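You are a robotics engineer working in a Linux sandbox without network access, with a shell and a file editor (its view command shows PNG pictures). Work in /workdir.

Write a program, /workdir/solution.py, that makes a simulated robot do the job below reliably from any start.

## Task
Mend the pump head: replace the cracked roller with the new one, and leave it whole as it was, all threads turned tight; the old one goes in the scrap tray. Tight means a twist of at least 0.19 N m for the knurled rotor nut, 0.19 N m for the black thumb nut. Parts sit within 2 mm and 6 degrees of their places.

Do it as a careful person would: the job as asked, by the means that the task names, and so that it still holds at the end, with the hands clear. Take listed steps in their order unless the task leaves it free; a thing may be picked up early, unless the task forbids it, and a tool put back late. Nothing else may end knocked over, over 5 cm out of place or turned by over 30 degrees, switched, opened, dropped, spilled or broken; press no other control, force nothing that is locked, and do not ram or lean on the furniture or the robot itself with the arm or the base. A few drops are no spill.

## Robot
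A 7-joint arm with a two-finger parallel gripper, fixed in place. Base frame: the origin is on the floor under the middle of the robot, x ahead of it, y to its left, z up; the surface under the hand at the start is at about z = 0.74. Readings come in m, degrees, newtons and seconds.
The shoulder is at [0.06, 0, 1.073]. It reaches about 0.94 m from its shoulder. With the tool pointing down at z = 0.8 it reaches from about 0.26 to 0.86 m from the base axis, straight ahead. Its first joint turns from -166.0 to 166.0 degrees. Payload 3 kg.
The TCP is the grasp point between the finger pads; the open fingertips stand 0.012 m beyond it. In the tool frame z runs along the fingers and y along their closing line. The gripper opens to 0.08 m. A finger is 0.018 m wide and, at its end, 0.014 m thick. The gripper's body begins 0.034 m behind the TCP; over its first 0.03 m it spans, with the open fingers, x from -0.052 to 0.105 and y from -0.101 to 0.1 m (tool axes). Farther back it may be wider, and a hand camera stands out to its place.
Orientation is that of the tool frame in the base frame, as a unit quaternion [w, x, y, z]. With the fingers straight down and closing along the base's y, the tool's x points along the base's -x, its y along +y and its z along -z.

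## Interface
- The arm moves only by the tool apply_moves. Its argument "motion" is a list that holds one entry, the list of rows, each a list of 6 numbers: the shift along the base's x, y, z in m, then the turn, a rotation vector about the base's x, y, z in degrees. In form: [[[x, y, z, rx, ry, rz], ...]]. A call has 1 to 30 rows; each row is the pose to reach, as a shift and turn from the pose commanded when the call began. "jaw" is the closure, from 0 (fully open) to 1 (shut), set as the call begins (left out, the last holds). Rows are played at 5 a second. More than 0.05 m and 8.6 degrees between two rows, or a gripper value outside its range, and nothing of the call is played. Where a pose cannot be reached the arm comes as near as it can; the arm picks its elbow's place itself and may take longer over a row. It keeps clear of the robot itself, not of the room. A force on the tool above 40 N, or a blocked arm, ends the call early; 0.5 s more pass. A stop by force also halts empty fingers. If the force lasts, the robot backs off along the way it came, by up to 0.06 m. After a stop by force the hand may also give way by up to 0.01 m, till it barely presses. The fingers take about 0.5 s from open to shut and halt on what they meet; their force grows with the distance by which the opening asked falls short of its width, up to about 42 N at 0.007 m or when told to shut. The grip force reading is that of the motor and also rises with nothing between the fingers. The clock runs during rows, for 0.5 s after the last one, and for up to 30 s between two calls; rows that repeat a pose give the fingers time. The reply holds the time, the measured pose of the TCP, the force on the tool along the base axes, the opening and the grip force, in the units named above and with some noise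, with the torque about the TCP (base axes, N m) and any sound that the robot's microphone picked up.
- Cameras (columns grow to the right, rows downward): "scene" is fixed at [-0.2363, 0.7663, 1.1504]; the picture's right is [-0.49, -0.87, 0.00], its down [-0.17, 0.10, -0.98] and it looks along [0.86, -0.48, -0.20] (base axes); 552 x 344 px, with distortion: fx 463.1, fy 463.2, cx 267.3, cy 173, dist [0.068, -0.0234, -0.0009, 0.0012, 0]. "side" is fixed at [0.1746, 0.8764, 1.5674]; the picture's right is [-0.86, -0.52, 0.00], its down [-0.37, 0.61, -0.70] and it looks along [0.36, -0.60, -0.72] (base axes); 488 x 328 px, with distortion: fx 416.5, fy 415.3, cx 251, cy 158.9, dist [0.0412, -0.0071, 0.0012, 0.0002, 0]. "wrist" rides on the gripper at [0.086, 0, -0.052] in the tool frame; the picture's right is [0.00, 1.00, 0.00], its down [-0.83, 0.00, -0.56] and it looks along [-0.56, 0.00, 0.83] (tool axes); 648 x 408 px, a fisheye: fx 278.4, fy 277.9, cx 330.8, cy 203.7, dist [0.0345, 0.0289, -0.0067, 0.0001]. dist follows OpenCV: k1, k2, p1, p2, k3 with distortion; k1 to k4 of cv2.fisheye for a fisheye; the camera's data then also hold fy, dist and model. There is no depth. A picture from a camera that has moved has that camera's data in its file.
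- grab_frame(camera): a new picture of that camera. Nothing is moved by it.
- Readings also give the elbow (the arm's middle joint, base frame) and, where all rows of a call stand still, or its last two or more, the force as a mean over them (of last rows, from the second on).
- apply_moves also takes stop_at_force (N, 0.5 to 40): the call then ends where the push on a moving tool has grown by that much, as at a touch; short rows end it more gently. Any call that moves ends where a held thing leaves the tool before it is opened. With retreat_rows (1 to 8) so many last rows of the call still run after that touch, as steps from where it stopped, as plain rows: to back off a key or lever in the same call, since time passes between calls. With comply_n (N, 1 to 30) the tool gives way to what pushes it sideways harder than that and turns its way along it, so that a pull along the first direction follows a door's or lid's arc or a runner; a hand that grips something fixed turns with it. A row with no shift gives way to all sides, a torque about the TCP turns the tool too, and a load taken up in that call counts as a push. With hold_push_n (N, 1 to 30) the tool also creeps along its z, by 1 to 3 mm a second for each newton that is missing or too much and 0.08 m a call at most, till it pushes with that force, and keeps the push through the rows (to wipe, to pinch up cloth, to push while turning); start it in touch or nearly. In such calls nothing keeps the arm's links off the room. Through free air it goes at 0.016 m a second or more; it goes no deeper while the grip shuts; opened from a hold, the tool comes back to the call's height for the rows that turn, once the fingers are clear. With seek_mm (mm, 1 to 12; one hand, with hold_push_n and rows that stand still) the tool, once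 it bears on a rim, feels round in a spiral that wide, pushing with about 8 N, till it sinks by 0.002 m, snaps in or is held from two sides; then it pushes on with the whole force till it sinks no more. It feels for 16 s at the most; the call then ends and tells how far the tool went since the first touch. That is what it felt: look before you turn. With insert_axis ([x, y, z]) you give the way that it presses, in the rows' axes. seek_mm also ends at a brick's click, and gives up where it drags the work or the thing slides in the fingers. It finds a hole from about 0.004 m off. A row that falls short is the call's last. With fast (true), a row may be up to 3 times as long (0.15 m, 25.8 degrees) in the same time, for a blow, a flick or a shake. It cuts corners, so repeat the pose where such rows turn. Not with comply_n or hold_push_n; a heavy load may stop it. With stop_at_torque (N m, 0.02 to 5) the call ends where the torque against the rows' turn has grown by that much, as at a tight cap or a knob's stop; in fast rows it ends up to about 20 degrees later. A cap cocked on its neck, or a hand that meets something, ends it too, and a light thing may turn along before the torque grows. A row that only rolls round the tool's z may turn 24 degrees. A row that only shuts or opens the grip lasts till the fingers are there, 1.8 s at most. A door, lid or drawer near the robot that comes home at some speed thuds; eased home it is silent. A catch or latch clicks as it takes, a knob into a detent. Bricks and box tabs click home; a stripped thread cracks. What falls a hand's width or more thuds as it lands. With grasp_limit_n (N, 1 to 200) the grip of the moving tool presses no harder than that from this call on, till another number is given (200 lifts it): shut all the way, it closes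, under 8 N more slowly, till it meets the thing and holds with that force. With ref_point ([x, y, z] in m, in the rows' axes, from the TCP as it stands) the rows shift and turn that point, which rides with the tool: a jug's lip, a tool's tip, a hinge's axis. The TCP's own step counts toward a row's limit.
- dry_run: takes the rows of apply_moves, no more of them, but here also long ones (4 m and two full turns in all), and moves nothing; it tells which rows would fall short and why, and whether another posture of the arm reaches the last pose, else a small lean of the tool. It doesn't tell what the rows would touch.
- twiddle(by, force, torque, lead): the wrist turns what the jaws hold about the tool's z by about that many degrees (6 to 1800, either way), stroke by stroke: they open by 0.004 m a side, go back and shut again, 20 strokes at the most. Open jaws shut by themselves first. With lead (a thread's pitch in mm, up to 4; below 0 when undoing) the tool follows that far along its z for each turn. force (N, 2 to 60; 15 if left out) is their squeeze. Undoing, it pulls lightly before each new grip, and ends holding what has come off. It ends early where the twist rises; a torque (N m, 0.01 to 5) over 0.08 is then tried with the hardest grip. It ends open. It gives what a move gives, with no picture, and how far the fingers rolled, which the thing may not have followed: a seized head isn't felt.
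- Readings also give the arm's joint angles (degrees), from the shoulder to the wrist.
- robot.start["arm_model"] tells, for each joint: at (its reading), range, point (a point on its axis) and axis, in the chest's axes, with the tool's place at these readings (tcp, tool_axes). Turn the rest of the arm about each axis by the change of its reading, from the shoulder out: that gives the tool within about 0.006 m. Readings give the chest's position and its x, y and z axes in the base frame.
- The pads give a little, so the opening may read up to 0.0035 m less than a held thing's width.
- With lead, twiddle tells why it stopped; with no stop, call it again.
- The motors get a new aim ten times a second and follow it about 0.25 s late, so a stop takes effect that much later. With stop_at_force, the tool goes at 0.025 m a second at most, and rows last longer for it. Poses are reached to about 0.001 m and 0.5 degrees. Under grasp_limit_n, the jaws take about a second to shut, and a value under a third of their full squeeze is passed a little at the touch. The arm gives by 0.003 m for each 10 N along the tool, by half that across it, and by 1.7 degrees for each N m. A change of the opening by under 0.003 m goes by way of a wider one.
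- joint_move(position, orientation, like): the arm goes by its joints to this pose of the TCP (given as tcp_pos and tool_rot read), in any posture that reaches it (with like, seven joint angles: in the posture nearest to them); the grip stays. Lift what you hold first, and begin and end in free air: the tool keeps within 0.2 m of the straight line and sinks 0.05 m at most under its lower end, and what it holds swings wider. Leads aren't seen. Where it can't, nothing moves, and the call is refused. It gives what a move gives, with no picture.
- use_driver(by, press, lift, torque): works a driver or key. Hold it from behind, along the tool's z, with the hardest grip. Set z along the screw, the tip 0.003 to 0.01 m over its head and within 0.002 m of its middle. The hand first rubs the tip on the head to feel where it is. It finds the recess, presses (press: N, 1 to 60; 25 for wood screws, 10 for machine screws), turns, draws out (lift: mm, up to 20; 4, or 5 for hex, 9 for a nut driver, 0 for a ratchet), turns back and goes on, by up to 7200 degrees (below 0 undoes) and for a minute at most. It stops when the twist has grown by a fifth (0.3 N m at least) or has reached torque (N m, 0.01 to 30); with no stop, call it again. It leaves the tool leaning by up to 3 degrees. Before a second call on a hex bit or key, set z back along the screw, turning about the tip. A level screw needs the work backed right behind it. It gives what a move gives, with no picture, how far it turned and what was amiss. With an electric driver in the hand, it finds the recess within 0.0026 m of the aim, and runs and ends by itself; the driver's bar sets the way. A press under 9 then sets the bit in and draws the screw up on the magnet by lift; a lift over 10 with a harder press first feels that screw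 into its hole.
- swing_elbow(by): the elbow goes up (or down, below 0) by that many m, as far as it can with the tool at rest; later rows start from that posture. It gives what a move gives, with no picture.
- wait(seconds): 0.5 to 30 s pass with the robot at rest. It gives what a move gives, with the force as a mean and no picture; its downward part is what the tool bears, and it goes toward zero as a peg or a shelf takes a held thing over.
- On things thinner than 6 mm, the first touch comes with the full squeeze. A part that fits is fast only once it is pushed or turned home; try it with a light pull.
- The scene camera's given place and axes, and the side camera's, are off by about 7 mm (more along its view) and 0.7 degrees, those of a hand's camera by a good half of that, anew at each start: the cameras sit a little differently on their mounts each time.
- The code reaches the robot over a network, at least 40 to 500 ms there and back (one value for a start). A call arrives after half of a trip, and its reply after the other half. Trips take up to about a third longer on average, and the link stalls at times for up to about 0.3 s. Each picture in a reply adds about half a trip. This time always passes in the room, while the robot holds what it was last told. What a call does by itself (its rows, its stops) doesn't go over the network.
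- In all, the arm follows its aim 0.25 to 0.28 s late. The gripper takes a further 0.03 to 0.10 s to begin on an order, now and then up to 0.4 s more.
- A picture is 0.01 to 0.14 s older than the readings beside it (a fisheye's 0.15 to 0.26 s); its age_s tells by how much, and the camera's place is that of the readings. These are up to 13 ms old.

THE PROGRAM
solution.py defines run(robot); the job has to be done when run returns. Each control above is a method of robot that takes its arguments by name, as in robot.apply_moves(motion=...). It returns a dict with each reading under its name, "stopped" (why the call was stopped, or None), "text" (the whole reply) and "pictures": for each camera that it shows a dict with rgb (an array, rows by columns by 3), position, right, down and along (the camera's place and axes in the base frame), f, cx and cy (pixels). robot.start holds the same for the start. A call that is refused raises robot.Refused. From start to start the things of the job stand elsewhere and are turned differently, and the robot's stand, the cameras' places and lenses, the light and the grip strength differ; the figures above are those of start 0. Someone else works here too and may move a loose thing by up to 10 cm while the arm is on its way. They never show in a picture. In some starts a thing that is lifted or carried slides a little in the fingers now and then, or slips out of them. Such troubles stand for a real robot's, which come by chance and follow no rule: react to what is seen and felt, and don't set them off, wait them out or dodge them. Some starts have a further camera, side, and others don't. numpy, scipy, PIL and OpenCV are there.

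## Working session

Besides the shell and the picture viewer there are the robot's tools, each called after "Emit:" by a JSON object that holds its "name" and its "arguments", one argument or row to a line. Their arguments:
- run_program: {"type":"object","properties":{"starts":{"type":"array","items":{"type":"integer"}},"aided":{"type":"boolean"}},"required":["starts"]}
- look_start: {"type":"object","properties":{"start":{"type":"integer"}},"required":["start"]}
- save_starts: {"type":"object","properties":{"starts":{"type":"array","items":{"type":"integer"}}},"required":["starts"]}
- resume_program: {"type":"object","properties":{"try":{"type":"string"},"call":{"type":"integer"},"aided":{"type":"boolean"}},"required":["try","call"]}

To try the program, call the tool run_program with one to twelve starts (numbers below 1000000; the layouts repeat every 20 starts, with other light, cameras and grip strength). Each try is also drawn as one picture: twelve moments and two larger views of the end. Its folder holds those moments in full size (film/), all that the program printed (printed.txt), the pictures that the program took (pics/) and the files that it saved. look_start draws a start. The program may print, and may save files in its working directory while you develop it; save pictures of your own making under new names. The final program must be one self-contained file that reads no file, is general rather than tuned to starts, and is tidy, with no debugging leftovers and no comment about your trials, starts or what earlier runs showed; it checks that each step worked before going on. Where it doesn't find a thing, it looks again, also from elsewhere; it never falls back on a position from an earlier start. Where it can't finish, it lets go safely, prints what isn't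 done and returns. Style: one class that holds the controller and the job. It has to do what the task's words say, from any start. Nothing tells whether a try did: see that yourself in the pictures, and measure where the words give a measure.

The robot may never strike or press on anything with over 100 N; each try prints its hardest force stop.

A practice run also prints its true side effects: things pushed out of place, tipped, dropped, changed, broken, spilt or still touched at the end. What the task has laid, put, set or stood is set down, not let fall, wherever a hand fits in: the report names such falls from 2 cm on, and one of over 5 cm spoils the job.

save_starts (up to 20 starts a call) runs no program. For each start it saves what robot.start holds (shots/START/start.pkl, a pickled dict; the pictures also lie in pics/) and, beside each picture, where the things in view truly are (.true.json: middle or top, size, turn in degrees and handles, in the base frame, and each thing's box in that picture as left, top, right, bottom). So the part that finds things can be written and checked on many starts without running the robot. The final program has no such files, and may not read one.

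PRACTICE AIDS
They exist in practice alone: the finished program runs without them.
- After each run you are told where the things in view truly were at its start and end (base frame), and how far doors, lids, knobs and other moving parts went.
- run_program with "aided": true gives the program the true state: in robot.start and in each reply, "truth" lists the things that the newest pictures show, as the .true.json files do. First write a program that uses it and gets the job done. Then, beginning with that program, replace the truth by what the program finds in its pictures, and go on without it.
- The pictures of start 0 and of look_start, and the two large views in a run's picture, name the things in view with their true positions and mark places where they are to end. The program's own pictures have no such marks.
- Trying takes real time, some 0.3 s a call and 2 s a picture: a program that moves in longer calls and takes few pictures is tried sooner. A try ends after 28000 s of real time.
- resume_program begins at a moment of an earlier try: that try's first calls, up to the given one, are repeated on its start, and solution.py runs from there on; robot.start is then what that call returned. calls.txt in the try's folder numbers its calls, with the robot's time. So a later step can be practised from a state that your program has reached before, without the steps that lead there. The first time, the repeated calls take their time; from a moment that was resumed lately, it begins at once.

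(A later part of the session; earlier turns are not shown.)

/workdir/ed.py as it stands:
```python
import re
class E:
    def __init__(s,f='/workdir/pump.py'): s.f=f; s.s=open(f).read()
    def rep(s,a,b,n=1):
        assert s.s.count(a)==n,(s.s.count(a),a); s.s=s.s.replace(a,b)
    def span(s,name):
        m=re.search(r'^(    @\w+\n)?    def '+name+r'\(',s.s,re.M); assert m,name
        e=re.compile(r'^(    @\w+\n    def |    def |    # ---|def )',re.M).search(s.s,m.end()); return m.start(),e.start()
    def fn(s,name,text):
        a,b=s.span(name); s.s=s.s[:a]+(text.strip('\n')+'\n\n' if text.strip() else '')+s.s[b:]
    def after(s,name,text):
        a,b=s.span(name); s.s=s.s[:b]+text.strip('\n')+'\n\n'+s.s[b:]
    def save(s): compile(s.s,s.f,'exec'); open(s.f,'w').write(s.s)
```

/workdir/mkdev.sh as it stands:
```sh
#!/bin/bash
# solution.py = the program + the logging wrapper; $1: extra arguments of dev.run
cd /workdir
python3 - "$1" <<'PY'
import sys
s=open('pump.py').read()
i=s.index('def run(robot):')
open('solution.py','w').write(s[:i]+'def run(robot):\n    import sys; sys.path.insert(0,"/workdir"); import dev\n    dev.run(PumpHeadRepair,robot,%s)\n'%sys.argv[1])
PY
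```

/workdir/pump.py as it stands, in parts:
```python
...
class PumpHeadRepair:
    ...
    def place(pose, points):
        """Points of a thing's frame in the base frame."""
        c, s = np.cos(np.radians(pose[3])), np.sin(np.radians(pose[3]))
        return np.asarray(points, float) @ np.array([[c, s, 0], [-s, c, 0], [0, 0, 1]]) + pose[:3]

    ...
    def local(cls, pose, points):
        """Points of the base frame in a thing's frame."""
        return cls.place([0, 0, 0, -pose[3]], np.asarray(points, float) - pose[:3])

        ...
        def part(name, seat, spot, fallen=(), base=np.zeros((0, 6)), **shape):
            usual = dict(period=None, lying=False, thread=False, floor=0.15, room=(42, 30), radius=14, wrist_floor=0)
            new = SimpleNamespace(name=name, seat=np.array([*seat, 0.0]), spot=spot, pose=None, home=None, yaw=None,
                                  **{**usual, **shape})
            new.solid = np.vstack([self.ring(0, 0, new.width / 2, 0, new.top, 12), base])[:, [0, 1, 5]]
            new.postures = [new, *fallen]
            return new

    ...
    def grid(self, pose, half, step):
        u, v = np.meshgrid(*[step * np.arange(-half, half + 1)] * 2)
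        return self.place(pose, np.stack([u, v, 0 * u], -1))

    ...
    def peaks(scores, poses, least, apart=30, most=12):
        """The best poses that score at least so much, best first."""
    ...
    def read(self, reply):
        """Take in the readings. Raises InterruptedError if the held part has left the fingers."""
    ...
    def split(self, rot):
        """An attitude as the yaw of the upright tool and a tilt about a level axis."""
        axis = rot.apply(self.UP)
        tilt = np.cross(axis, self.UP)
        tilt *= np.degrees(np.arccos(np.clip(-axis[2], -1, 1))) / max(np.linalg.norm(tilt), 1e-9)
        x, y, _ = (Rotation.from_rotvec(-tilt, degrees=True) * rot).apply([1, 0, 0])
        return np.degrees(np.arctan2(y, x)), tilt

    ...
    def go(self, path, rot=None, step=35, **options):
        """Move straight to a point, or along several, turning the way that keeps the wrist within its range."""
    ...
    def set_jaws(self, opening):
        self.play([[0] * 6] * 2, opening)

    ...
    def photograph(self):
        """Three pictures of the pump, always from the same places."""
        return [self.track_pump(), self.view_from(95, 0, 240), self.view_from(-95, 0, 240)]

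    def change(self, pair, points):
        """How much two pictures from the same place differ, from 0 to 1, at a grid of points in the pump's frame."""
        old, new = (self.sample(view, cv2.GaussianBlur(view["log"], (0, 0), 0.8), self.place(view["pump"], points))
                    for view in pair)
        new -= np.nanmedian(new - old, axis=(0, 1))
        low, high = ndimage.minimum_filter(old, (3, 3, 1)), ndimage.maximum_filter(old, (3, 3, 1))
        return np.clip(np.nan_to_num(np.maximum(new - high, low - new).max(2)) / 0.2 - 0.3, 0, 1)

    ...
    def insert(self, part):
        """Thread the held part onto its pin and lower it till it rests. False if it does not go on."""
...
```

```bash
cd /workdir && awk '$1>=567 && $1<=648' runs/028_start135/log.txt | sed -E 's/ +/ /g' | cut -c1-170 | grep -v 'apply 1 \[' ; awk '$1>=192 && $1<=203' runs/028_start131/log.txt | sed -E 's/ +/ /g' | cut -c1-170
```

```text
 567 977.0 . picture 91
 567 977.0 < recognise = (rotor nut, [494.3 320. 740. 314.7]) cpu 0.4
 567 977.0 < recognise = (rotor nut, [494.5 320.5 739.2 314.7]) cpu 0.3
 567 977.0 < approach rotor nut = (rotor nut, 584.67, 0) cpu 1.0
 567 977.0 T approach rotor nut rotor nut [ -46.5 -173.3 0. ] err [-0.5 0.5 -0.8] tilt 0
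 567 977.0 > grasp rotor nut [494.5 320.5 757.2] rot
 568 981.1 . apply 12 {'stop_at_force': 4} [ -45.8 -173.1 28.1] j7=1 F=[ 0.6 0. -0.2] Mz=-0.03 w=35.8 
 569 982.8 . apply 5 {'stop_at_force': 4} [ -46.2 -172.5 17. ] j7=1 F=[ 1.2 -0.2 0.8] Mz=-0.02 w=35.8 
 570 984.0 . apply 2 {'jaw': 1.0} [ -46.2 -172.5 16.9] j7=1 F=[-0.1 0.2 -0.2] Mz=0.0 w=24.5 
 570 984.0 < grasp rotor nut = True cpu 0.0
 570 984.0 < pick_up rotor nut = True cpu 1.0
 570 984.0 < retrieve rotor nut = None cpu 1.6
 570 984.0 > insert rotor nut
 570 984.0 > carry [649.8 409. 877.6] rot
 571 985.7 . apply 5 [ -46. -173.9 69.5] j7=-1 F=[ 0.3 -1.1 -0.5] Mz=-0.03 w=24.5 
 572 990.6 . apply 21 [ -1.1 -1.7 161.2] j7=-158 F=[ 1.2 -0.6 -1.3] Mz=-0.04 w=24.8 
 573 991.7 . apply 2 [ -1.1 -0.9 161.6] j7=-158 F=[-0.5 -0.1 -0.6] Mz=-0.01 w=24.8 
 573 991.7 < carry = None cpu 0.0
 573 991.7 > pump_unmoved
 574 992.9 . wait {'seconds': 0.6} [ -1.1 -1. 161.7] j7=-158 F=[ 0.1 0.2 -0.2] Mz=-0.03 w=24.8 [ 6 48 39 83 -32 60 -158]
 575 992.9 . picture 92
 575 992.9 T inhand rotor nut true [ 1.2 0. 15.9] believed [ 0.8 0. 17. ] tilt 0 twist -170.1
 575 992.9 < pump_unmoved = True cpu 0.0
 576 994.7 . apply 4 {'stop_at_force': 4} [ -0.7 0.8 152.4] j7=-158 F=[ 0. 0.5 -0.4] Mz=0.0 w=24.8 
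 577 996.0 . apply 3 {'stop_at_force': 5} [ -0.1 -0.9 152. ] j7=-158 F=[-0.2 0.4 -1.3] Mz=-0.02 w=24.8 
 578 997.9 . apply 14 {'stop_at_force': 4} [ -0.1 -1.2 146. ] j7=-158 F=[-0.3 -0.4 0. ] Mz=0.0 w=24.8 r 6: TOUCH 
 578 997.9 < insert rotor nut = True cpu 0.0
 578 997.9 > screw_on rotor nut
 579 1002.0 . apply 12 {'stop_at_torque': 0.15, 'hold_push_n': 4, 'jaw': 1.0} [ 1.1 -0.2 145.2] j7=80 F=[4.1 0.5 3.1] Mz=0.01 w=24.2 
 580 1003.7 . apply 2 {'jaw': 0.53} [ 1.1 -0.2 145.2] j7=80 F=[ 0.1 0.3 -0.1] Mz=0.04 w=37.2 
 581 1004.8 . apply 2 [ 0.3 -0.9 140.5] j7=80 F=[ 0.6 -0.8 0.2] Mz=-0.01 w=37.2 
 582 1008.0 . apply 13 [ 0.3 -0. 139.7] j7=-179 F=[-0.2 0.3 -0.3] Mz=-0.02 w=37.2 
 583 1009.3 . apply 3 {'stop_at_force': 5} [ 1. -0.8 140. ] j7=-178 F=[-0.1 -0.7 0.3] Mz=-0.02 w=37.2 
 584 1013.5 . apply 13 {'stop_at_torque': 0.15, 'hold_push_n': 4, 'jaw': 1.0} [ 0.6 -1.8 138.9] j7=1 F=[-13.2 -0.3 14.9] Mz=0.06 w=25.0 r 11: the torque grew by the amoun
 584 1013.5 > tighten
 607 1034.0 < tighten = False cpu 0.0
 608 1035.7 . apply 2 {'jaw': 0.53} [ 0.8 -1.4 138.4] j7=81 F=[-0.1 0.1 0.2] Mz=-0.02 w=37.5 
 609 1036.8 . apply 2 [ 0.5 0.4 143.3] j7=81 F=[0. 0.6 0.3] Mz=0.0 w=37.5 
 610 1040.1 . apply 13 [ -0.9 2.1 143.6] j7=-179 F=[ 0.1 -0.8 -0.7] Mz=-0.02 w=37.5 
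 611 1041.4 . apply 3 {'stop_at_force': 5} [ 0.9 -2. 143.6] j7=-178 F=[ 0.7 0.1 -0.5] Mz=0.02 w=37.5 
 612 1044.8 . apply 13 {'stop_at_torque': 0.15, 'jaw': 1.0} [ 1.1 -1.4 143. ] j7=78 F=[4.5 4.7 0.3] Mz=-0.01 w=24.7 
 613 1046.5 . apply 2 {'jaw': 0.53} [ 1.1 -1.4 143. ] j7=79 F=[-0.4 0.2 -0.3] Mz=0.01 w=38.1 
 614 1047.6 . apply 2 [ 2.5 -1.4 142.8] j7=78 F=[0.2 0.2 0.6] Mz=0.01 w=38.1 
 615 1051.7 . apply 13 [ 0.4 -1.7 142.2] j7=-178 F=[ 0.5 0.1 -0.1] Mz=0.01 w=38.1 
 616 1055.1 . apply 13 {'stop_at_torque': 0.15, 'jaw': 1.0} [ 0.5 -1.2 141.3] j7=79 F=[ 0.4 3.5 -0.2] Mz=-0.05 w=24.7 
 617 1056.4 . apply 2 {'jaw': 0.53} [ 1.4 -1.7 142.8] j7=79 F=[ 0.1 0.5 -0.5] Mz=-0.01 w=38.1 
 618 1057.5 . apply 2 [ 0.1 -1.7 142.9] j7=79 F=[-0.2 -0.1 0.1] Mz=0.01 w=38.1 
 619 1060.9 . apply 13 [ 1. -1.6 143. ] j7=-179 F=[-0.5 0.2 0. ] Mz=0.01 w=38.1 
 620 1064.4 . apply 13 {'stop_at_torque': 0.15, 'jaw': 1.0} [ 0.8 -1.3 141.8] j7=79 F=[-3.8 -1.9 0. ] Mz=0.0 w=24.2 
 621 1066.1 . apply 2 {'jaw': 0.53} [ 0.8 -1.4 141.8] j7=79 F=[-0.2 -0.1 -0.4] Mz=0.02 w=37.4 
 622 1067.2 . apply 2 [ 1. -0.9 143.3] j7=78 F=[ 0.7 0.3 -0.4] Mz=-0.03 w=37.4 
 623 1070.5 . apply 13 [ 1.1 -1.5 142.6] j7=-179 F=[ 0.9 -0.3 0.2] Mz=-0.06 w=37.4 
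 624 1074.1 . apply 13 {'stop_at_torque': 0.15, 'jaw': 1.0} [ 0.6 -1.2 141.6] j7=79 F=[ 0.1 -0.5 -0.1] Mz=0.0 w=24.7 
 625 1075.3 . apply 2 {'jaw': 0.53} [ 0.6 -1.2 142.9] j7=79 F=[-0.2 0.2 -0.8] Mz=0.01 w=37.6 
 626 1076.4 . apply 2 [ 0.6 -1.2 142.8] j7=79 F=[-0.7 -0.8 -0.6] Mz=-0.01 w=37.6 
 627 1079.8 . apply 13 [ 0.6 -0.5 143.3] j7=-179 F=[ 0.7 -0.3 -0.5] Mz=0.0 w=37.6 
 628 1083.3 . apply 13 {'stop_at_torque': 0.15, 'jaw': 1.0} [ -0.4 -1.3 142.3] j7=78 F=[ 1. 2.2 -0.1] Mz=-0.03 w=24.4 
 629 1084.6 . apply 2 {'jaw': 0.53} [ 0.4 -2.1 143.5] j7=79 F=[ 0.2 0.4 -0.6] Mz=-0.02 w=37.8 
 630 1085.6 . apply 2 [ -0.2 -1.4 143.3] j7=79 F=[ 1.3 -0.7 -0.1] Mz=0.01 w=37.8 
 631 1088.9 . apply 13 [ -1.1 -2. 142.8] j7=-178 F=[ 0.3 -0.5 1. ] Mz=-0.05 w=37.8 
 632 1090.2 . apply 3 {'stop_at_force': 5} [ -0.6 -0.5 143.2] j7=-178 F=[ 0.2 0. -0.3] Mz=0.01 w=37.8 
 633 1091.5 . apply 3 {'stop_at_force': 5} [ 0.4 -1.7 143.1] j7=-178 F=[-0.3 0.6 -0.3] Mz=0.05 w=37.8 
 634 1092.8 . apply 3 {'stop_at_force': 5} [ 0.6 -0.5 143.1] j7=-179 F=[-0.2 -0.3 0.3] Mz=0.02 w=37.8 
 635 1098.5 . apply 25 {'stop_at_torque': 0.15, 'jaw': 1.0} [ -0.3 -1.7 142.4] j7=49 F=[-0.1 0.7 0.1] Mz=-0.03 w=24.0 r 24: the torque grew by the amount asked; the comma
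 635 1098.5 > tighten
 638 1101.2 < tighten = True cpu 0.0
 638 1101.2 < screw_on rotor nut = True cpu 0.2
 639 1102.5 . apply 2 {'jaw': 0.55} [ 0.1 -1.8 141.9] j7=60 F=[-0.2 0.2 0.3] Mz=0.01 w=35.2 
 639 1102.5 > feel rotor nut
 639 1102.5 > track_pump
 640 1104.0 . apply 4 [ -0.8 -2.2 213.8] j7=60 F=[ 0. -0.6 -0.4] Mz=0.02 w=35.2 
 641 1106.6 . apply 10 [ -0.3 -1.3 215.5] j7=-6 F=[-0.5 0.3 0. ] Mz=-0.03 w=35.2 
 642 1107.9 . wait {'seconds': 0.6} [ -0.4 -1.3 215.6] j7=-6 F=[-0.1 -0.2 -0. ] Mz=0.0 w=35.2 [28 37 9 83 -7 61 -6]
 643 1107.9 . picture 93
 643 1107.9 < track_pump = view cpu 0.0
 643 1107.9 pump [649.8 407.7 739.2 310. ]
 644 1109.2 . apply 2 {'jaw': 0.88} [ -0.7 -0.1 215.5] j7=-2 F=[ 0.3 1.3 -0.4] Mz=0.03 w=10.3 
 645 1111.3 . apply 7 [ 0. -0.6 163.3] j7=-1 F=[0.5 0.5 0.1] Mz=-0.02 w=10.3 
 646 1113.2 . apply 6 {'stop_at_force': 5} [ -0.2 0.5 149. ] j7=-1 F=[-0.5 -0.3 -0.1] Mz=-0.06 w=10.3 
 647 1114.8 . apply 7 {'stop_at_force': 4} [ 0.7 -0.1 147.5] j7=-1 F=[ 0.9 0.6 -0.4] Mz=0.02 w=10.3 r 5: TOUCH 
 648 1116.3 . apply 4 [ 0.7 1.3 217.4] j7=-2 F=[-0.6 0.4 -0.1] Mz=-0.05 w=10.3 
 648 1116.3 < feel rotor nut = 0.75 cpu 0.1
 648 1116.3 < install rotor nut = None cpu 2.3
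 648 1116.3 > install cover
 648 1116.3 > track_pump
 192 373.0 . picture 33
 192 373.0 < recognise = (thumb nut, [158.5 356.5 739.8 -0.4]) cpu 0.3
 192 373.0 < recognise = (thumb nut, [158.5 356.8 739.5 -0.4]) cpu 0.2
 192 373.0 < approach thumb nut = (thumb nut, 269.56, 0) cpu 0.8
 192 373.0 T approach thumb nut thumb nut [ 39.8 -241.2 0. ] err [-0.5 0.8 -0.5] tilt 0
 192 373.0 > grasp thumb nut [158.5 356.8 755.5] rot
 193 377.3 . apply 12 {'stop_at_force': 4} [ 40.7 -241.6 29.5] j7=-32 F=[ 0. -0.4 -0.2] Mz=-0.01 w=36.0 
 194 378.8 . apply 3 {'stop_at_force': 5} [ 39.7 -242.1 29.6] j7=-32 F=[-0.7 -0.5 0. ] Mz=-0.05 w=36.0 
 195 380.2 . apply 3 {'stop_at_force': 5} [ 39.2 -241.1 29.4] j7=-32 F=[ 0.2 -0.1 -0.3] Mz=-0.02 w=36.0 
 196 382.2 . apply 6 {'stop_at_force': 4} [ 39.6 -241. 15.7] j7=-34 F=[0.1 0. 0.8] Mz=-0.01 w=36.0 
 197 383.7 . apply 2 {'jaw': 1.0} [ 39.5 -241. 15.8] j7=-34 F=[-0.2 -0.1 0.2] Mz=-0.01 w=24.5 
 197 383.7 < grasp thumb nut = True cpu 0.0
 197 383.7 < pick_up thumb nut = True cpu 0.8
 197 383.7 < retrieve thumb nut = None cpu 1.4
 197 383.7 > park
 197 383.7 > carry [155.1 354.4 755.3] rot
 198 385.5 . apply 5 [ 39.9 -241.9 63.2] j7=-25 F=[ 0.1 -0.4 -0.3] Mz=0.02 w=24.5 
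 199 386.8 . apply 2 [ 37. -244.3 63.3] j7=-25 F=[ 0.1 -0.1 -0.1] Mz=0.01 w=24.5 
 199 386.8 < carry = None cpu 0.0
 199 386.8 > put_down [155.1 354.4 755.3]
 200 389.6 . apply 11 {'stop_at_force': 4} [ 37.7 -244.4 33. ] j7=-31 F=[ 1.5 0. -0.4] Mz=0.0 w=0.2 r 10: TOUCH 
 200 389.6 ! put_down InterruptedError('the thumb nut slipped out of the fingers')
 200 389.6 ! park InterruptedError('the thumb nut slipped out of the fingers')
 200 389.6 > feel thumb nut
 200 389.6 > track_pump
 201 392.4 . apply 9 [ 38. -243.3 216.4] j7=-6 F=[-0.2 -0.3 -0.1] Mz=0.04 w=0.2 
 202 395.1 . apply 9 [ -1.8 1.2 214.8] j7=-10 F=[0.9 0.2 0. ] Mz=0.02 w=0.2 
 203 396.5 . wait {'seconds': 0.6} [ -1.7 1. 214.9] j7=-10 F=[0.3 0. 0.1] Mz=0.0 w=0.2 [101 18 -18 114 7 49 -10]
```

```bash
cd /workdir && for r in runs/028_* runs/023_*; do python3 - $r <<'P'
import sys,re
L=open(sys.argv[1]+'/log.txt').read().split('\n')
for i,l in enumerate(L):
    if '> screw_on rotor nut' in l:
        out=[]
        for m in L[i-2:i+14]:
            g=re.search(r'\. apply (\d+) (\{.*?\})? *\[([^\]]*)\]',m)
            if g: out.append(('P' if 'hold_push' in m else 'o' if "'jaw': 0" in m else 'T' if int(g[1])>9 else '')+g[3].split()[2])
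        print(sys.argv[1][5:],' '.join(out))
P
done; grep -h -A0 'hold_push' runs/028_start135/calls.txt | head -3; sed -n 579,585p runs/028_start135/calls.txt | cut -c1-300
```

```text
028_start130 T147.1 P145.9 o145.9 140.8 T141.6 140.9 P140.3 o140.2 140.2 T140.5 T139.3 o139.3 142.5 T142.7
028_start131 P146.4 P145.5 o143.9 142.8 T143.5 P142.4 o140.8 143.1 T142.5 T141.6 o142.7 142.6 T142.8 T142.3
028_start132 P145.6 P144.4 o144.5 140.9 T141.6 141. 141. 141.1 P140. o137.5 142.7 T143.7 T142.5 o143.5
028_start133 T147.1 P146. o146. 142.2 T141.9 P141. o138.7 142.9 T143.1 142.3 T141.4 o142.3 142.5 T142.9
028_start134 P146.8 P145.7 o144.6 143.5 T143.3 142. 142.3 P141.4 o141.4 140.2 T140.5 T140. o140.9 143.2
028_start135 T146. P145.2 o145.2 140.5 T139.7 140. P138.9 138.7 138.7 138.7 138.7 138.6 138.6
028_start136 T147.8 P147. o147.1 142.7 T142.6 142.1 142. 143. P141.7 o141.7 141.8 T142.2 141.8 T140.9
028_start137 T147.5 P146.5 o146.4 141.2 T141.6 P141.1 o141. 139.9 T139.7 140.9 T140. o139.9 141.9 T142.2
028_start138 P144.6 P143.5 o143.5 141.2 T141. 140.6 P139.7 o139.6 139.7 T139.7 139.6 139.6 T139.2
028_start139 T147.4 P146.2 o146.1 141.2 T140.8 140.5 140.5 P139.7 o139.7 139.6 T140.2 140. T139.3 o140.2
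028_start140 T147.1 P146.2 o146.3 141.1 T142.3 141.3 P140.4 o140.3 141.4 T140.3 140.5 T139.7 o141.7 142.7
028_start141 T146.7 P145.7 o143.6 143.5 T144.6 143.9 P143. o143. 141.7 T141.3 T140.3 o141.1 142.4 T142.3
023_start100 P146.1 P144.8 o144.8 139.9 T140.8 140.5 P139.6 o139.5 139.7 T140.6 140.5 140.1 T139.1 o140.
023_start101 T147.8 P146.9 o145.4 143.4 T143. P141.8 o139.8 142. T142.5 T141.4 o142.5 142.4 T143. 143.2
023_start102 P146.7 P145.7 o144.7 143.6 T143.7 P142.6 o141.4 141.3 T142.8 T141.6 o141.6 142.6 T143.1 T142.
023_start103 T146.6 P145.6 o145.7 141.5 T141.3 P140.9 o140.9 140.9 T141.1 T140.3 o140.9 142.1 T142.9 T142.
023_start104 T146.9 P145.9 o144. 143.9 T143.3 143.7 143.7 143.6 P142.6 o142.5 141.3 T140.2 T140.4 o141.1
023_start105 T146.7 P145.8 o145.8 142. T141.8 140.6 P139.8 o139.7 140.9 T140.1 T139. o140.3 142.9 T142.7
023_start106 T146.9 P145.8 o145.8 142.1 T142.4 P141.3 o141.3 140.3 T140.6 T139.7 o140.3 142. T142.4 T141.6
023_start107 T146.3 P145.4 o143.5 143.6 T144.4 144.1 144. P143.1 o143. 140.7 T142. 141.6 T140.7 o140.7
023_start109 P146.8 P146.1 o146. 140.4 T141.5 P140.4 o140.3 140.4 T140.4 140.1 140. 140.9 T139.9 o140.5
023_start110 P147.5 P146.3 o144.1 142.9 T142.7 143. P142.4 o142.3 140.2 T140.2 140. T139.2 o139.2 142.3
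023_start117 T146.2 P145.3 o145.3 142.7 T142.2 141.2 142.4 P141.5 o141.5 141.1 T141. 140.9 T140. o141.1
579 1002.0 s apply_moves
580 1003.7 s apply_moves
581 1004.8 s apply_moves
582 1008.0 s apply_moves
583 1009.3 s apply_moves
584 1013.5 s apply_moves
585 1014.5 s apply_moves
```

```bash
cd /workdir && cat > tmp/p8.py <<'EOF'
import sys; sys.path.insert(0,'/workdir')
from ed import E
e=E()
e.rep('''        self.set_jaws(part.width + 12)
        self.go(point)
''','''        self.set_jaws(part.width + 12)
        self.go(point)
        if self.tcp[2] < point[2] - 1:   # a push leaves the arm's aim deeper than the tool
            self.go(point)
''')
e.fn('find_by_pump','''
    def find_by_pump(self, part):
        """The middle of a part that lies in the pump's shadow: where a picture differs from that before. Or None."""
        points, scores = self.grid([0, 0, 9, 0], 90, 1.5), 0
        level = points[..., :2]
        for pair in zip(self.before, self.photograph()):
            eye = self.local(self.pump, pair[1]["eye"])[:2]
            in_sight = ((abs(level) > (91, 76)) & (np.sign(level) * eye > (89, 74))).any(-1)
            scores = np.maximum(scores, self.change(pair, points) * in_sight)
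        scores = ndimage.gaussian_filter(scores, part.width / 4)
        return next(iter(self.peaks(scores, self.place(self.pump, points), 0.35)), None)
''')
e.save()
EOF
python3 tmp/p8.py && ./mkdev.sh "chance={'thumb nut':0.15,'spacer':0.2,'rotor nut':0.35,'rotor plate':0.6,'new roller':0.6,'cracked roller':0.6,'cover':0.3},seed=3"
```

```text
(no output)
```

Emit:
{"name": "run_program", "arguments": {
  "starts": [142,143,144,145,146,147,148,149,151,158,159,160],
  "aided": true
}}

```text
start 142: the program ran to its end; ended at 1870 s after 1038 calls; force stops 0; side effects: none; picture: runs/029_start142/film.png
truly, at the start (base frame, m): roller middle [0.598, 0.358, 0.831], turned -45.0 degrees; roller middle [0.555, 0.346, 0.831], turned -45.0 degrees; roller middle [0.638, 0.494, 0.753], turned -26.0 degrees; rotor plate middle [0.584, 0.343, 0.853], turned -45.0 degrees; pump cover middle [0.58, 0.339, 0.899], turned -45.0 degrees; nylon spacer middle [0.531, 0.388, 0.897], turned -45.0 degrees; nylon spacer middle [0.629, 0.291, 0.897], turned -45.0 degrees; knurled rotor nut middle [0.58, 0.339, 0.868], turned -45.0 degrees; black thumb nut middle [0.531, 0.388, 0.907], turned -45.0 degrees; black thumb nut middle [0.629, 0.291, 0.907], turned -45.0 degrees; cracked roller middle [0.587, 0.314, 0.831], turned -45.0 degrees; scrap top [0.76, 0.203, 0.744], turned -30.0 degrees
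truly, at the end (base frame, m): roller middle [0.596, 0.358, 0.831], turned -43.0 degrees; roller middle [0.553, 0.345, 0.831], turned -43.0 degrees; roller middle [0.586, 0.314, 0.831], turned 95.0 degrees; rotor plate middle [0.58, 0.334, 0.853], turned -163.0 degrees; pump cover middle [0.579, 0.339, 0.899], turned -43.0 degrees; nylon spacer middle [0.528, 0.386, 0.897], turned -41.0 degrees; nylon spacer middle [0.629, 0.291, 0.897], turned -43.0 degrees; knurled rotor nut middle [0.578, 0.339, 0.868], turned 153.0 degrees; black thumb nut middle [0.528, 0.386, 0.907], turned -69.0 degrees; black thumb nut middle [0.628, 0.292, 0.907], turned -87.0 degrees; cracked roller middle [0.764, 0.201, 0.757], turned -53.0 degrees; scrap top [0.76, 0.203, 0.744], turned -30.0 degrees; roller pump middle [0.578, 0.339, 0.826], turned -43.0 degrees; spares dish middle [0.424, 0.467, 0.746], turned -39.0 degrees; pump leaflet middle [0.7, 0.643, 0.873], turned -44.0 degrees; scrap tray middle [0.76, 0.203, 0.751], turned -30.0 degrees
the cover slipped out of the fingers
the rotor plate slipped out of the fingers
the cracked roller slipped out of the fingers
the cover slipped out of the fingers
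the cover slipped out of the fingers
The pump head is mended.

start 143: the program ran to its end; ended at 542 s after 364 calls; force stops 0; side effects: none; picture: runs/029_start143/film.png
truly, at the start (base frame, m): roller middle [0.563, 0.464, 0.831], turned -45.0 degrees; roller middle [0.519, 0.452, 0.831], turned -45.0 degrees; roller middle [0.555, 0.259, 0.753], turned 39.0 degrees; rotor plate middle [0.548, 0.449, 0.853], turned -45.0 degrees; pump cover middle [0.544, 0.445, 0.899], turned -45.0 degrees; nylon spacer middle [0.496, 0.494, 0.897], turned -45.0 degrees; nylon spacer middle [0.593, 0.397, 0.897], turned -45.0 degrees; knurled rotor nut middle [0.544, 0.445, 0.868], turned -45.0 degrees; black thumb nut middle [0.496, 0.494, 0.907], turned -45.0 degrees; black thumb nut middle [0.593, 0.397, 0.907], turned -45.0 degrees; cracked roller middle [0.551, 0.42, 0.831], turned -45.0 degrees; scrap top [0.687, 0.285, 0.744], turned -41.0 degrees
truly, at the end (base frame, m): roller middle [0.563, 0.464, 0.831], turned -45.0 degrees; roller middle [0.52, 0.452, 0.831], turned -45.0 degrees; roller middle [0.555, 0.259, 0.753], turned 39.0 degrees; rotor plate middle [0.548, 0.449, 0.853], turned -45.0 degrees; pump cover middle [0.519, 0.427, 0.881], turned -45.0 degrees; nylon spacer middle [0.446, 0.197, 0.744], turned -45.0 degrees; nylon spacer middle [0.495, 0.149, 0.744], turned -70.0 degrees; knurled rotor nut middle [0.545, 0.445, 0.868], turned -45.0 degrees; black thumb nut middle [0.346, 0.297, 0.746], turned 128.0 degrees; black thumb nut middle [0.397, 0.247, 0.746], turned 46.0 degrees; cracked roller middle [0.552, 0.42, 0.831], turned -45.0 degrees; scrap top [0.687, 0.285, 0.744], turned -41.0 degrees; roller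 pump middle [0.545, 0.445, 0.826], turned -45.0 degrees; pump leaflet middle [0.788, 0.548, 0.873], turned -32.0 degrees; spares dish middle [0.389, 0.573, 0.746], turned -39.0 degrees; scrap tray middle [0.687, 0.285, 0.751], turned -41.0 degrees
the cover slipped out of the fingers
Stopped: the cover could not be taken off. Not done: take off the cover; take off the rotor nut; find the rotor's angle; take off the rotor plate; find the cracked roller; put the cracked roller in the scrap tray; fit the new roller; fit the rotor plate; fit the rotor nut; fit the cover; fit the spacer; fit the spacer; fit the thumb nut; fit the thumb nut.

start 144: the program ran to its end; ended at 1384 s after 782 calls; force stops 0; side effects: none; picture: runs/029_start144/film.png
truly, at the start (base frame, m): roller middle [0.626, -0.22, 0.831], turned -90.0 degrees; roller middle [0.587, -0.197, 0.831], turned -90.0 degrees; roller middle [0.4, -0.188, 0.753], turned -105.0 degrees; rotor plate middle [0.605, -0.22, 0.853], turned -90.0 degrees; pump cover middle [0.6, -0.22, 0.899], turned -90.0 degrees; nylon spacer middle [0.6, -0.151, 0.897], turned -90.0 degrees; nylon spacer middle [0.6, -0.289, 0.897], turned -90.0 degrees; knurled rotor nut middle [0.6, -0.22, 0.868], turned -90.0 degrees; black thumb nut middle [0.6, -0.151, 0.907], turned -90.0 degrees; black thumb nut middle [0.6, -0.289, 0.907], turned -90.0 degrees; cracked roller middle [0.587, -0.242, 0.831], turned -90.0 degrees; scrap top [0.525, -0.46, 0.744], turned -70.0 degrees
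truly, at the end (base frame, m): roller middle [0.625, -0.22, 0.831], turned -90.0 degrees; roller middle [0.587, -0.198, 0.831], turned -90.0 degrees; roller middle [0.4, -0.481, 0.751], turned 126.0 degrees; rotor plate middle [0.43, -0.33, 0.748], turned -46.0 degrees; pump cover middle [0.384, -0.037, 0.751], turned -90.0 degrees; nylon spacer middle [0.355, -0.328, 0.744], turned -89.0 degrees; nylon spacer middle [0.356, -0.396, 0.744], turned -90.0 degrees; knurled rotor nut middle [0.426, -0.253, 0.746], turned 62.0 degrees; black thumb nut middle [0.353, -0.184, 0.746], turned 146.0 degrees; black thumb nut middle [0.354, -0.254, 0.746], turned 108.0 degrees; cracked roller middle [0.529, -0.458, 0.757], turned 179.0 degrees; scrap top [0.529, -0.458, 0.744], turned -71.0 degrees; scrap tray middle [0.529, -0.458, 0.751], turned -71.0 degrees; roller pump middle [0.599, -0.22, 0.826], turned -90.0 degrees
the spacer slipped out of the fingers
the cover slipped out of the fingers
the cover slipped out of the fingers
the rotor nut slipped out of the fingers
the new roller slipped out of the fingers
the new roller slipped out of the fingers
Stopped: the new roller could not be picked up. Not done: fit the new roller; fit the rotor plate; fit the rotor nut; fit the cover; fit the spacer; fit the spacer; fit the thumb nut; fit the thumb nut.

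start 145: the program ran to its end; ended at 991 s after 535 calls; force stops 0; side effects: none; picture: runs/029_start145/film.png
truly, at the start (base frame, m): roller middle [0.563, 0.464, 0.831], turned -45.0 degrees; roller middle [0.519, 0.452, 0.831], turned -45.0 degrees; roller middle [0.463, 0.616, 0.753], turned 74.0 degrees; rotor plate middle [0.548, 0.449, 0.853], turned -45.0 degrees; pump cover middle [0.544, 0.445, 0.899], turned -45.0 degrees; nylon spacer middle [0.496, 0.494, 0.897], turned -45.0 degrees; nylon spacer middle [0.593, 0.397, 0.897], turned -45.0 degrees; knurled rotor nut middle [0.544, 0.445, 0.868], turned -45.0 degrees; black thumb nut middle [0.496, 0.494, 0.907], turned -45.0 degrees; black thumb nut middle [0.593, 0.397, 0.907], turned -45.0 degrees; cracked roller middle [0.551, 0.42, 0.831], turned -45.0 degrees; scrap top [0.647, 0.283, 0.744], turned -48.0 degrees
truly, at the end (base frame, m): roller middle [0.561, 0.464, 0.831], turned -44.0 degrees; roller middle [0.518, 0.452, 0.831], turned -45.0 degrees; roller middle [0.463, 0.616, 0.753], turned 74.0 degrees; rotor plate middle [0.546, 0.449, 0.853], turned -45.0 degrees; pump cover middle [0.26, 0.421, 0.751], turned -45.0 degrees; nylon spacer middle [0.446, 0.198, 0.744], turned -44.0 degrees; nylon spacer middle [0.496, 0.147, 0.744], turned -44.0 degrees; knurled rotor nut middle [0.462, 0.397, 0.746], turned 16.0 degrees; black thumb nut middle [0.346, 0.298, 0.746], turned 129.0 degrees; black thumb nut middle [0.395, 0.246, 0.746], turned 130.0 degrees; cracked roller middle [0.55, 0.42, 0.831], turned -45.0 degrees; scrap top [0.647, 0.283, 0.744], turned -48.0 degrees; roller pump middle [0.543, 0.445, 0.826], turned -45.0 degrees; spares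 dish middle [0.389, 0.573, 0.746], turned -39.0 degrees; scrap tray middle [0.647, 0.283, 0.751], turned -48.0 degrees; pump leaflet middle [0.735, 0.625, 0.873], turned -61.0 degrees
the thumb nut slipped out of the fingers
the rotor nut slipped out of the fingers
Stopped: the rotor nut could not be picked up. Not done: take off the rotor nut; find the rotor's angle; take off the rotor plate; find the cracked roller; put the cracked roller in the scrap tray; fit the new roller; fit the rotor plate; fit the rotor nut; fit the cover; fit the spacer; fit the spacer; fit the thumb nut; fit the thumb nut.

start 146: the program ran to its end; ended at 1675 s after 860 calls; force stops 0; side effects: none; picture: runs/029_start146/film.png
truly, at the start (base frame, m): roller middle [0.634, 0.393, 0.831], turned -45.0 degrees; roller middle [0.59, 0.381, 0.831], turned -45.0 degrees; roller middle [0.497, 0.3, 0.753], turned -145.0 degrees; rotor plate middle [0.619, 0.378, 0.853], turned -45.0 degrees; pump cover middle [0.615, 0.375, 0.899], turned -45.0 degrees; nylon spacer middle [0.566, 0.424, 0.897], turned -45.0 degrees; nylon spacer middle [0.664, 0.326, 0.897], turned -45.0 degrees; knurled rotor nut middle [0.615, 0.375, 0.868], turned -45.0 degrees; black thumb nut middle [0.566, 0.424, 0.907], turned -45.0 degrees; black thumb nut middle [0.664, 0.326, 0.907], turned -45.0 degrees; cracked roller middle [0.622, 0.35, 0.831], turned -45.0 degrees; scrap top [0.709, 0.192, 0.744], turned -59.0 degrees
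truly, at the end (base frame, m): roller middle [0.633, 0.393, 0.831], turned -45.0 degrees; roller middle [0.59, 0.381, 0.831], turned -45.0 degrees; roller middle [0.591, 0.336, 0.825], turned 16.0 degrees; rotor plate middle [0.52, 0.229, 0.748], turned 0.0 degrees; pump cover middle [0.333, 0.355, 0.751], turned -45.0 degrees; nylon spacer middle [0.516, 0.13, 0.744], turned -46.0 degrees; nylon spacer middle [0.567, 0.077, 0.744], turned -45.0 degrees; knurled rotor nut middle [0.656, 0.049, 0.746], turned 118.0 degrees; black thumb nut middle [0.418, 0.227, 0.746], turned 120.0 degrees; black thumb nut middle [0.469, 0.178, 0.746], turned 24.0 degrees; cracked roller middle [0.711, 0.193, 0.757], turned -60.0 degrees; scrap top [0.709, 0.192, 0.744], turned -59.0 degrees; spares dish middle [0.46, 0.502, 0.746], turned -39.0 degrees; roller pump middle [0.615, 0.374, 0.826], turned -45.0 degrees
the cover slipped out of the fingers
the rotor nut slipped out of the fingers
the rotor plate slipped out of the fingers
the cracked roller slipped out of the fingers
the new roller slipped out of the fingers
Stopped: the new roller is lost or lies where the fingers cannot get at it. Not done: fit the new roller; fit the rotor plate; fit the rotor nut; fit the cover; fit the spacer; fit the spacer; fit the thumb nut; fit the thumb nut.

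start 147: the program ran to its end; ended at 972 s after 600 calls; force stops 0; side effects: none; picture: runs/029_start147/film.png
truly, at the start (base frame, m): roller middle [0.563, 0.464, 0.831], turned -45.0 degrees; roller middle [0.519, 0.452, 0.831], turned -45.0 degrees; roller middle [0.274, 0.603, 0.753], turned 174.0 degrees; rotor plate middle [0.548, 0.449, 0.853], turned -45.0 degrees; pump cover middle [0.544, 0.445, 0.899], turned -45.0 degrees; nylon spacer middle [0.496, 0.494, 0.897], turned -45.0 degrees; nylon spacer middle [0.593, 0.397, 0.897], turned -45.0 degrees; knurled rotor nut middle [0.544, 0.445, 0.868], turned -45.0 degrees; black thumb nut middle [0.496, 0.494, 0.907], turned -45.0 degrees; black thumb nut middle [0.593, 0.397, 0.907], turned -45.0 degrees; cracked roller middle [0.551, 0.42, 0.831], turned -45.0 degrees; scrap top [0.716, 0.289, 0.744], turned -74.0 degrees
truly, at the end (base frame, m): roller middle [0.561, 0.463, 0.831], turned -45.0 degrees; roller middle [0.518, 0.452, 0.831], turned -45.0 degrees; roller middle [0.274, 0.603, 0.753], turned 174.0 degrees; rotor plate middle [0.502, 0.409, 0.82], turned 17.0 degrees; pump cover middle [0.261, 0.425, 0.751], turned -45.0 degrees; nylon spacer middle [0.446, 0.199, 0.744], turned -63.0 degrees; nylon spacer middle [0.495, 0.146, 0.744], turned -34.0 degrees; knurled rotor nut middle [0.387, 0.352, 0.746], turned 16.0 degrees; black thumb nut middle [0.35, 0.3, 0.746], turned 130.0 degrees; black thumb nut middle [0.397, 0.248, 0.746], turned 51.0 degrees; cracked roller middle [0.55, 0.42, 0.831], turned -45.0 degrees; scrap top [0.716, 0.289, 0.744], turned -74.0 degrees; spares dish middle [0.389, 0.573, 0.746], turned -39.0 degrees; roller pump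 middle [0.543, 0.445, 0.826], turned -45.0 degrees
the rotor plate slipped out of the fingers
Stopped: the rotor plate is lost or lies where the fingers cannot get at it. Not done: take off the rotor plate; find the cracked roller; put the cracked roller in the scrap tray; fit the new roller; fit the rotor plate; fit the rotor nut; fit the cover; fit the spacer; fit the spacer; fit the thumb nut; fit the thumb nut.

start 148: the program ran to its end; ended at 2126 s after 1199 calls; force stops 0; side effects: none; picture: runs/029_start148/film.png
truly, at the start (base frame, m): roller middle [0.669, 0.429, 0.831], turned -45.0 degrees; roller middle [0.625, 0.417, 0.831], turned -45.0 degrees; roller middle [0.593, 0.592, 0.753], turned -54.0 degrees; rotor plate middle [0.654, 0.414, 0.853], turned -45.0 degrees; pump cover middle [0.651, 0.41, 0.899], turned -45.0 degrees; nylon spacer middle [0.602, 0.459, 0.897], turned -45.0 degrees; nylon spacer middle [0.699, 0.361, 0.897], turned -45.0 degrees; knurled rotor nut middle [0.651, 0.41, 0.868], turned -45.0 degrees; black thumb nut middle [0.602, 0.459, 0.907], turned -45.0 degrees; black thumb nut middle [0.699, 0.361, 0.907], turned -45.0 degrees; cracked roller middle [0.657, 0.385, 0.831], turned -45.0 degrees; scrap top [0.827, 0.197, 0.744], turned -60.0 degrees; spares dish middle [0.495, 0.537, 0.746], turned -39.0 degrees
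truly, at the end (base frame, m): roller middle [0.668, 0.428, 0.831], turned -43.0 degrees; roller middle [0.625, 0.415, 0.831], turned -43.0 degrees; roller middle [0.658, 0.385, 0.831], turned 61.0 degrees; rotor plate middle [0.654, 0.413, 0.853], turned -44.0 degrees; pump cover middle [0.651, 0.409, 0.899], turned -43.0 degrees; nylon spacer middle [0.6, 0.456, 0.897], turned -42.0 degrees; nylon spacer middle [0.701, 0.362, 0.897], turned -44.0 degrees; knurled rotor nut middle [0.65, 0.409, 0.868], turned 25.0 degrees; black thumb nut middle [0.6, 0.456, 0.907], turned -15.0 degrees; black thumb nut middle [0.701, 0.362, 0.907], turned 164.0 degrees; cracked roller middle [0.827, 0.197, 0.757], turned -165.0 degrees; scrap top [0.827, 0.198, 0.744], turned -60.0 degrees; roller pump middle [0.65, 0.409, 0.826], turned -43.0 degrees; spares dish middle [0.495, 0.537, 0.746], turned -39.0 degrees; pump leaflet middle [0.869, 0.64, 0.873], turned -47.0 degrees
the cover slipped out of the fingers
the cover slipped out of the fingers
the rotor plate slipped out of the fingers
the rotor plate slipped out of the fingers
the new roller slipped out of the fingers
the new roller slipped out of the fingers
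the rotor plate slipped out of the fingers
the rotor nut slipped out of the fingers
the thumb nut slipped out of the fingers
The pump head is mended.

start 149: the program ran to its end; ended at 1337 s after 766 calls; force stops 0; side effects: none; picture: runs/029_start149/film.png
truly, at the start (base frame, m): roller middle [0.563, 0.464, 0.831], turned -45.0 degrees; roller middle [0.519, 0.452, 0.831], turned -45.0 degrees; roller middle [0.482, 0.677, 0.753], turned 90.0 degrees; rotor plate middle [0.548, 0.449, 0.853], turned -45.0 degrees; pump cover middle [0.544, 0.445, 0.899], turned -45.0 degrees; nylon spacer middle [0.496, 0.494, 0.897], turned -45.0 degrees; nylon spacer middle [0.593, 0.397, 0.897], turned -45.0 degrees; knurled rotor nut middle [0.544, 0.445, 0.868], turned -45.0 degrees; black thumb nut middle [0.496, 0.494, 0.907], turned -45.0 degrees; black thumb nut middle [0.593, 0.397, 0.907], turned -45.0 degrees; cracked roller middle [0.551, 0.42, 0.831], turned -45.0 degrees; scrap top [0.752, 0.316, 0.744], turned -26.0 degrees; roller pump middle [0.544, 0.445, 0.826], turned -45.0 degrees
truly, at the end (base frame, m): roller middle [0.562, 0.463, 0.831], turned -45.0 degrees; roller middle [0.518, 0.452, 0.831], turned -46.0 degrees; roller middle [0.482, 0.677, 0.753], turned 90.0 degrees; rotor plate middle [0.548, 0.449, 0.853], turned -45.0 degrees; pump cover middle [0.261, 0.422, 0.751], turned -45.0 degrees; nylon spacer middle [0.447, 0.198, 0.744], turned -44.0 degrees; nylon spacer middle [0.495, 0.146, 0.744], turned -16.0 degrees; knurled rotor nut middle [0.434, 0.414, 0.753], turned 66.0 degrees; black thumb nut middle [0.347, 0.296, 0.746], turned 116.0 degrees; black thumb nut middle [0.398, 0.247, 0.746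], turned 52.0 degrees; cracked roller middle [0.551, 0.42, 0.831], turned -45.0 degrees; scrap top [0.752, 0.316, 0.744], turned -26.0 degrees; spares dish middle [0.389, 0.573, 0.746], turned -39.0 degrees; roller pump middle [0.544, 0.445, 0.826], turned -45.0 degrees
the thumb nut slipped out of the fingers
the spacer slipped out of the fingers
the rotor nut slipped out of the fingers
Stopped: the rotor nut is lost or lies where the fingers cannot get at it. Not done: take off the rotor nut; find the rotor's angle; take off the rotor plate; find the cracked roller; put the cracked roller in the scrap tray; fit the new roller; fit the rotor plate; fit the rotor nut; fit the cover; fit the spacer; fit the spacer; fit the thumb nut; fit the thumb nut.

start 151: the program ran to its end; ended at 1156 s after 635 calls; force stops 7, the hardest at 71 N; side effects: rp roller is still touched; picture: runs/029_start151/film.png
truly, at the start (base frame, m): roller middle [0.12, 0.626, 0.831], turned 0.0 degrees; roller middle [0.098, 0.587, 0.831], turned 0.0 degrees; roller middle [0.094, 0.47, 0.753], turned -12.0 degrees; rotor plate middle [0.12, 0.605, 0.853], turned 0.0 degrees; pump cover middle [0.12, 0.6, 0.899], turned 0.0 degrees; nylon spacer middle [0.051, 0.6, 0.897], turned 0.0 degrees; nylon spacer middle [0.189, 0.6, 0.897], turned 0.0 degrees; knurled rotor nut middle [0.12, 0.6, 0.868], turned 0.0 degrees; black thumb nut middle [0.051, 0.6, 0.907], turned 0.0 degrees; black thumb nut middle [0.189, 0.6, 0.907], turned 0.0 degrees; cracked roller middle [0.143, 0.587, 0.831], turned 0.0 degrees; scrap top [0.372, 0.695, 0.744], turned 12.0 degrees
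truly, at the end (base frame, m): 
the thumb nut slipped out of the fingers
the spacer slipped out of the fingers
the spacer slipped out of the fingers
the rotor plate slipped out of the fingers
Stopped: the rotor plate could not be set down. Not done: take off the rotor plate; find the cracked roller; put the cracked roller in the scrap tray; fit the new roller; fit the rotor plate; fit the rotor nut; fit the cover; fit the spacer; fit the spacer; fit the thumb nut; fit the thumb nut.
While withdrawing: the arm was stopped on its way (stopped in row 2: the force on the tool passed its limit at 49 N (the readings are from after the stop); the commanded pose is now the measured one)

start 158: the program ran to its end; ended at 989 s after 596 calls; force stops 0; side effects: none; picture: runs/029_start158/film.png
truly, at the start (base frame, m): roller middle [0.17, 0.626, 0.831], turned 0.0 degrees; roller middle [0.148, 0.587, 0.831], turned 0.0 degrees; roller middle [0.15, 0.493, 0.753], turned 6.0 degrees; rotor plate middle [0.17, 0.605, 0.853], turned 0.0 degrees; pump cover middle [0.17, 0.6, 0.899], turned 0.0 degrees; nylon spacer middle [0.101, 0.6, 0.897], turned 0.0 degrees; nylon spacer middle [0.239, 0.6, 0.897], turned 0.0 degrees; knurled rotor nut middle [0.17, 0.6, 0.868], turned 0.0 degrees; black thumb nut middle [0.101, 0.6, 0.907], turned 0.0 degrees; black thumb nut middle [0.239, 0.6, 0.907], turned 0.0 degrees; cracked roller middle [0.193, 0.587, 0.831], turned 0.0 degrees; scrap top [0.434, 0.623, 0.744], turned -29.0 degrees; scrap tray middle [0.434, 0.623, 0.751], turned -29.0 degrees
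truly, at the end (base frame, m): roller middle [0.17, 0.624, 0.831], turned 0.0 degrees; roller middle [0.147, 0.586, 0.831], turned 0.0 degrees; roller middle [0.15, 0.492, 0.753], turned 5.0 degrees; rotor plate middle [0.17, 0.604, 0.853], turned 0.0 degrees; pump cover middle [-0.016, 0.383, 0.751], turned -1.0 degrees; nylon spacer middle [0.274, 0.353, 0.744], turned 6.0 degrees; nylon spacer middle [0.345, 0.353, 0.744], turned 4.0 degrees; knurled rotor nut middle [0.15, 0.5, 0.772], turned -52.0 degrees; black thumb nut middle [0.134, 0.354, 0.746], turned -159.0 degrees; black thumb nut middle [0.205, 0.355, 0.746], turned -163.0 degrees; cracked roller middle [0.192, 0.586, 0.831], turned 0.0 degrees; scrap top [0.434, 0.623, 0.744], turned -29.0 degrees; spares dish middle [-0.03, 0.58, 0.746], turned 6.0 degrees; roller pump middle [0.17, 0.599, 0.826], turned 0.0 degrees
the cover slipped out of the fingers
the rotor nut slipped out of the fingers
Stopped: the rotor nut is lost or lies where the fingers cannot get at it. Not done: take off the rotor nut; find the rotor's angle; take off the rotor plate; find the cracked roller; put the cracked roller in the scrap tray; fit the new roller; fit the rotor plate; fit the rotor nut; fit the cover; fit the spacer; fit the spacer; fit the thumb nut; fit the thumb nut.

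start 159: the program ran to its end; ended at 1324 s after 746 calls; force stops 0; side effects: none; picture: runs/029_start159/film.png
truly, at the start (base frame, m): roller middle [0.726, -0.02, 0.831], turned -90.0 degrees; roller middle [0.687, 0.003, 0.831], turned -90.0 degrees; roller middle [0.861, 0.167, 0.753], turned 71.0 degrees; rotor plate middle [0.705, -0.02, 0.853], turned -90.0 degrees; pump cover middle [0.7, -0.02, 0.899], turned -90.0 degrees; nylon spacer middle [0.7, 0.049, 0.897], turned -90.0 degrees; nylon spacer middle [0.7, -0.089, 0.897], turned -90.0 degrees; knurled rotor nut middle [0.7, -0.02, 0.868], turned -90.0 degrees; black thumb nut middle [0.7, 0.049, 0.907], turned -90.0 degrees; black thumb nut middle [0.7, -0.089, 0.907], turned -90.0 degrees; cracked roller middle [0.687, -0.042, 0.831], turned -90.0 degrees; scrap top [0.622, -0.193, 0.744], turned 6.0 degrees
truly, at the end (base frame, m): roller middle [0.725, -0.021, 0.831], turned -90.0 degrees; roller middle [0.686, 0.002, 0.831], turned -90.0 degrees; roller middle [0.861, 0.167, 0.753], turned 71.0 degrees; rotor plate middle [0.508, -0.031, 0.748], turned -80.0 degrees; pump cover middle [0.486, 0.165, 0.751], turned -90.0 degrees; nylon spacer middle [0.454, -0.129, 0.744], turned -93.0 degrees; nylon spacer middle [0.453, -0.196, 0.744], turned -90.0 degrees; knurled rotor nut middle [0.526, 0.024, 0.746], turned -19.0 degrees; black thumb nut middle [0.456, 0.015, 0.746], turned 87.0 degrees; black thumb nut middle [0.456, -0.056, 0.746], turned 14.0 degrees; cracked roller middle [0.686, -0.043, 0.831], turned -90.0 degrees; scrap top [0.622, -0.193, 0.744], turned 6.0 degrees; roller pump middle [0.699, -0.02, 0.826], turned -90.0 degrees; scrap tray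 middle [0.622, -0.193, 0.751], turned 6.0 degrees; spares dish middle [0.68, 0.18, 0.746], turned -84.0 degrees
the thumb nut slipped out of the fingers
the cover slipped out of the fingers
the cover slipped out of the fingers
the rotor plate slipped out of the fingers
Stopped: the rotor plate could not be picked up. Not done: take off the rotor plate; find the cracked roller; put the cracked roller in the scrap tray; fit the new roller; fit the rotor plate; fit the rotor nut; fit the cover; fit the spacer; fit the spacer; fit the thumb nut; fit the thumb nut.

start 160: the program ran to its end; ended at 595 s after 393 calls; force stops 0; side effects: none; picture: runs/029_start160/film.png
truly, at the start (base frame, m): roller middle [0.634, 0.464, 0.831], turned -45.0 degrees; roller middle [0.59, 0.452, 0.831], turned -45.0 degrees; roller middle [0.463, 0.345, 0.753], turned 147.0 degrees; rotor plate middle [0.619, 0.449, 0.853], turned -45.0 degrees; pump cover middle [0.615, 0.445, 0.899], turned -45.0 degrees; nylon spacer middle [0.566, 0.494, 0.897], turned -45.0 degrees; nylon spacer middle [0.664, 0.397, 0.897], turned -45.0 degrees; knurled rotor nut middle [0.615, 0.445, 0.868], turned -45.0 degrees; black thumb nut middle [0.566, 0.494, 0.907], turned -45.0 degrees; black thumb nut middle [0.664, 0.397, 0.907], turned -45.0 degrees; cracked roller middle [0.622, 0.42, 0.831], turned -45.0 degrees; scrap top [0.702, 0.193, 0.744], turned -57.0 degrees
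truly, at the end (base frame, m): roller middle [0.633, 0.463, 0.831], turned -45.0 degrees; roller middle [0.589, 0.452, 0.831], turned -45.0 degrees; roller middle [0.463, 0.345, 0.753], turned 147.0 degrees; rotor plate middle [0.618, 0.449, 0.853], turned -45.0 degrees; pump cover middle [0.592, 0.424, 0.881], turned -45.0 degrees; nylon spacer middle [0.516, 0.199, 0.744], turned -39.0 degrees; nylon spacer middle [0.565, 0.147, 0.744], turned -45.0 degrees; knurled rotor nut middle [0.615, 0.445, 0.868], turned -45.0 degrees; black thumb nut middle [0.418, 0.299, 0.746], turned 123.0 degrees; black thumb nut middle [0.468, 0.248, 0.746], turned 129.0 degrees; cracked roller middle [0.621, 0.42, 0.831], turned -45.0 degrees; scrap top [0.702, 0.193, 0.744], turned -57.0 degrees; roller pump middle [0.615, 0.445, 0.826], turned -45.0 degrees; pump leaflet middle [0.729, 0.608, 0.873], turned -44.0 degrees; spares dish middle [0.46, 0.573, 0.746], turned -39.0 degrees; scrap tray middle [0.702, 0.193, 0.751], turned -57.0 degrees
the spacer slipped out of the fingers
the cover slipped out of the fingers
the cover slipped out of the fingers
Stopped: the cover could not be taken off. Not done: take off the cover; take off the rotor nut; find the rotor's angle; take off the rotor plate; find the cracked roller; put the cracked roller in the scrap tray; fit the new roller; fit the rotor plate; fit the rotor nut; fit the cover; fit the spacer; fit the spacer; fit the thumb nut; fit the thumb nut.
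```

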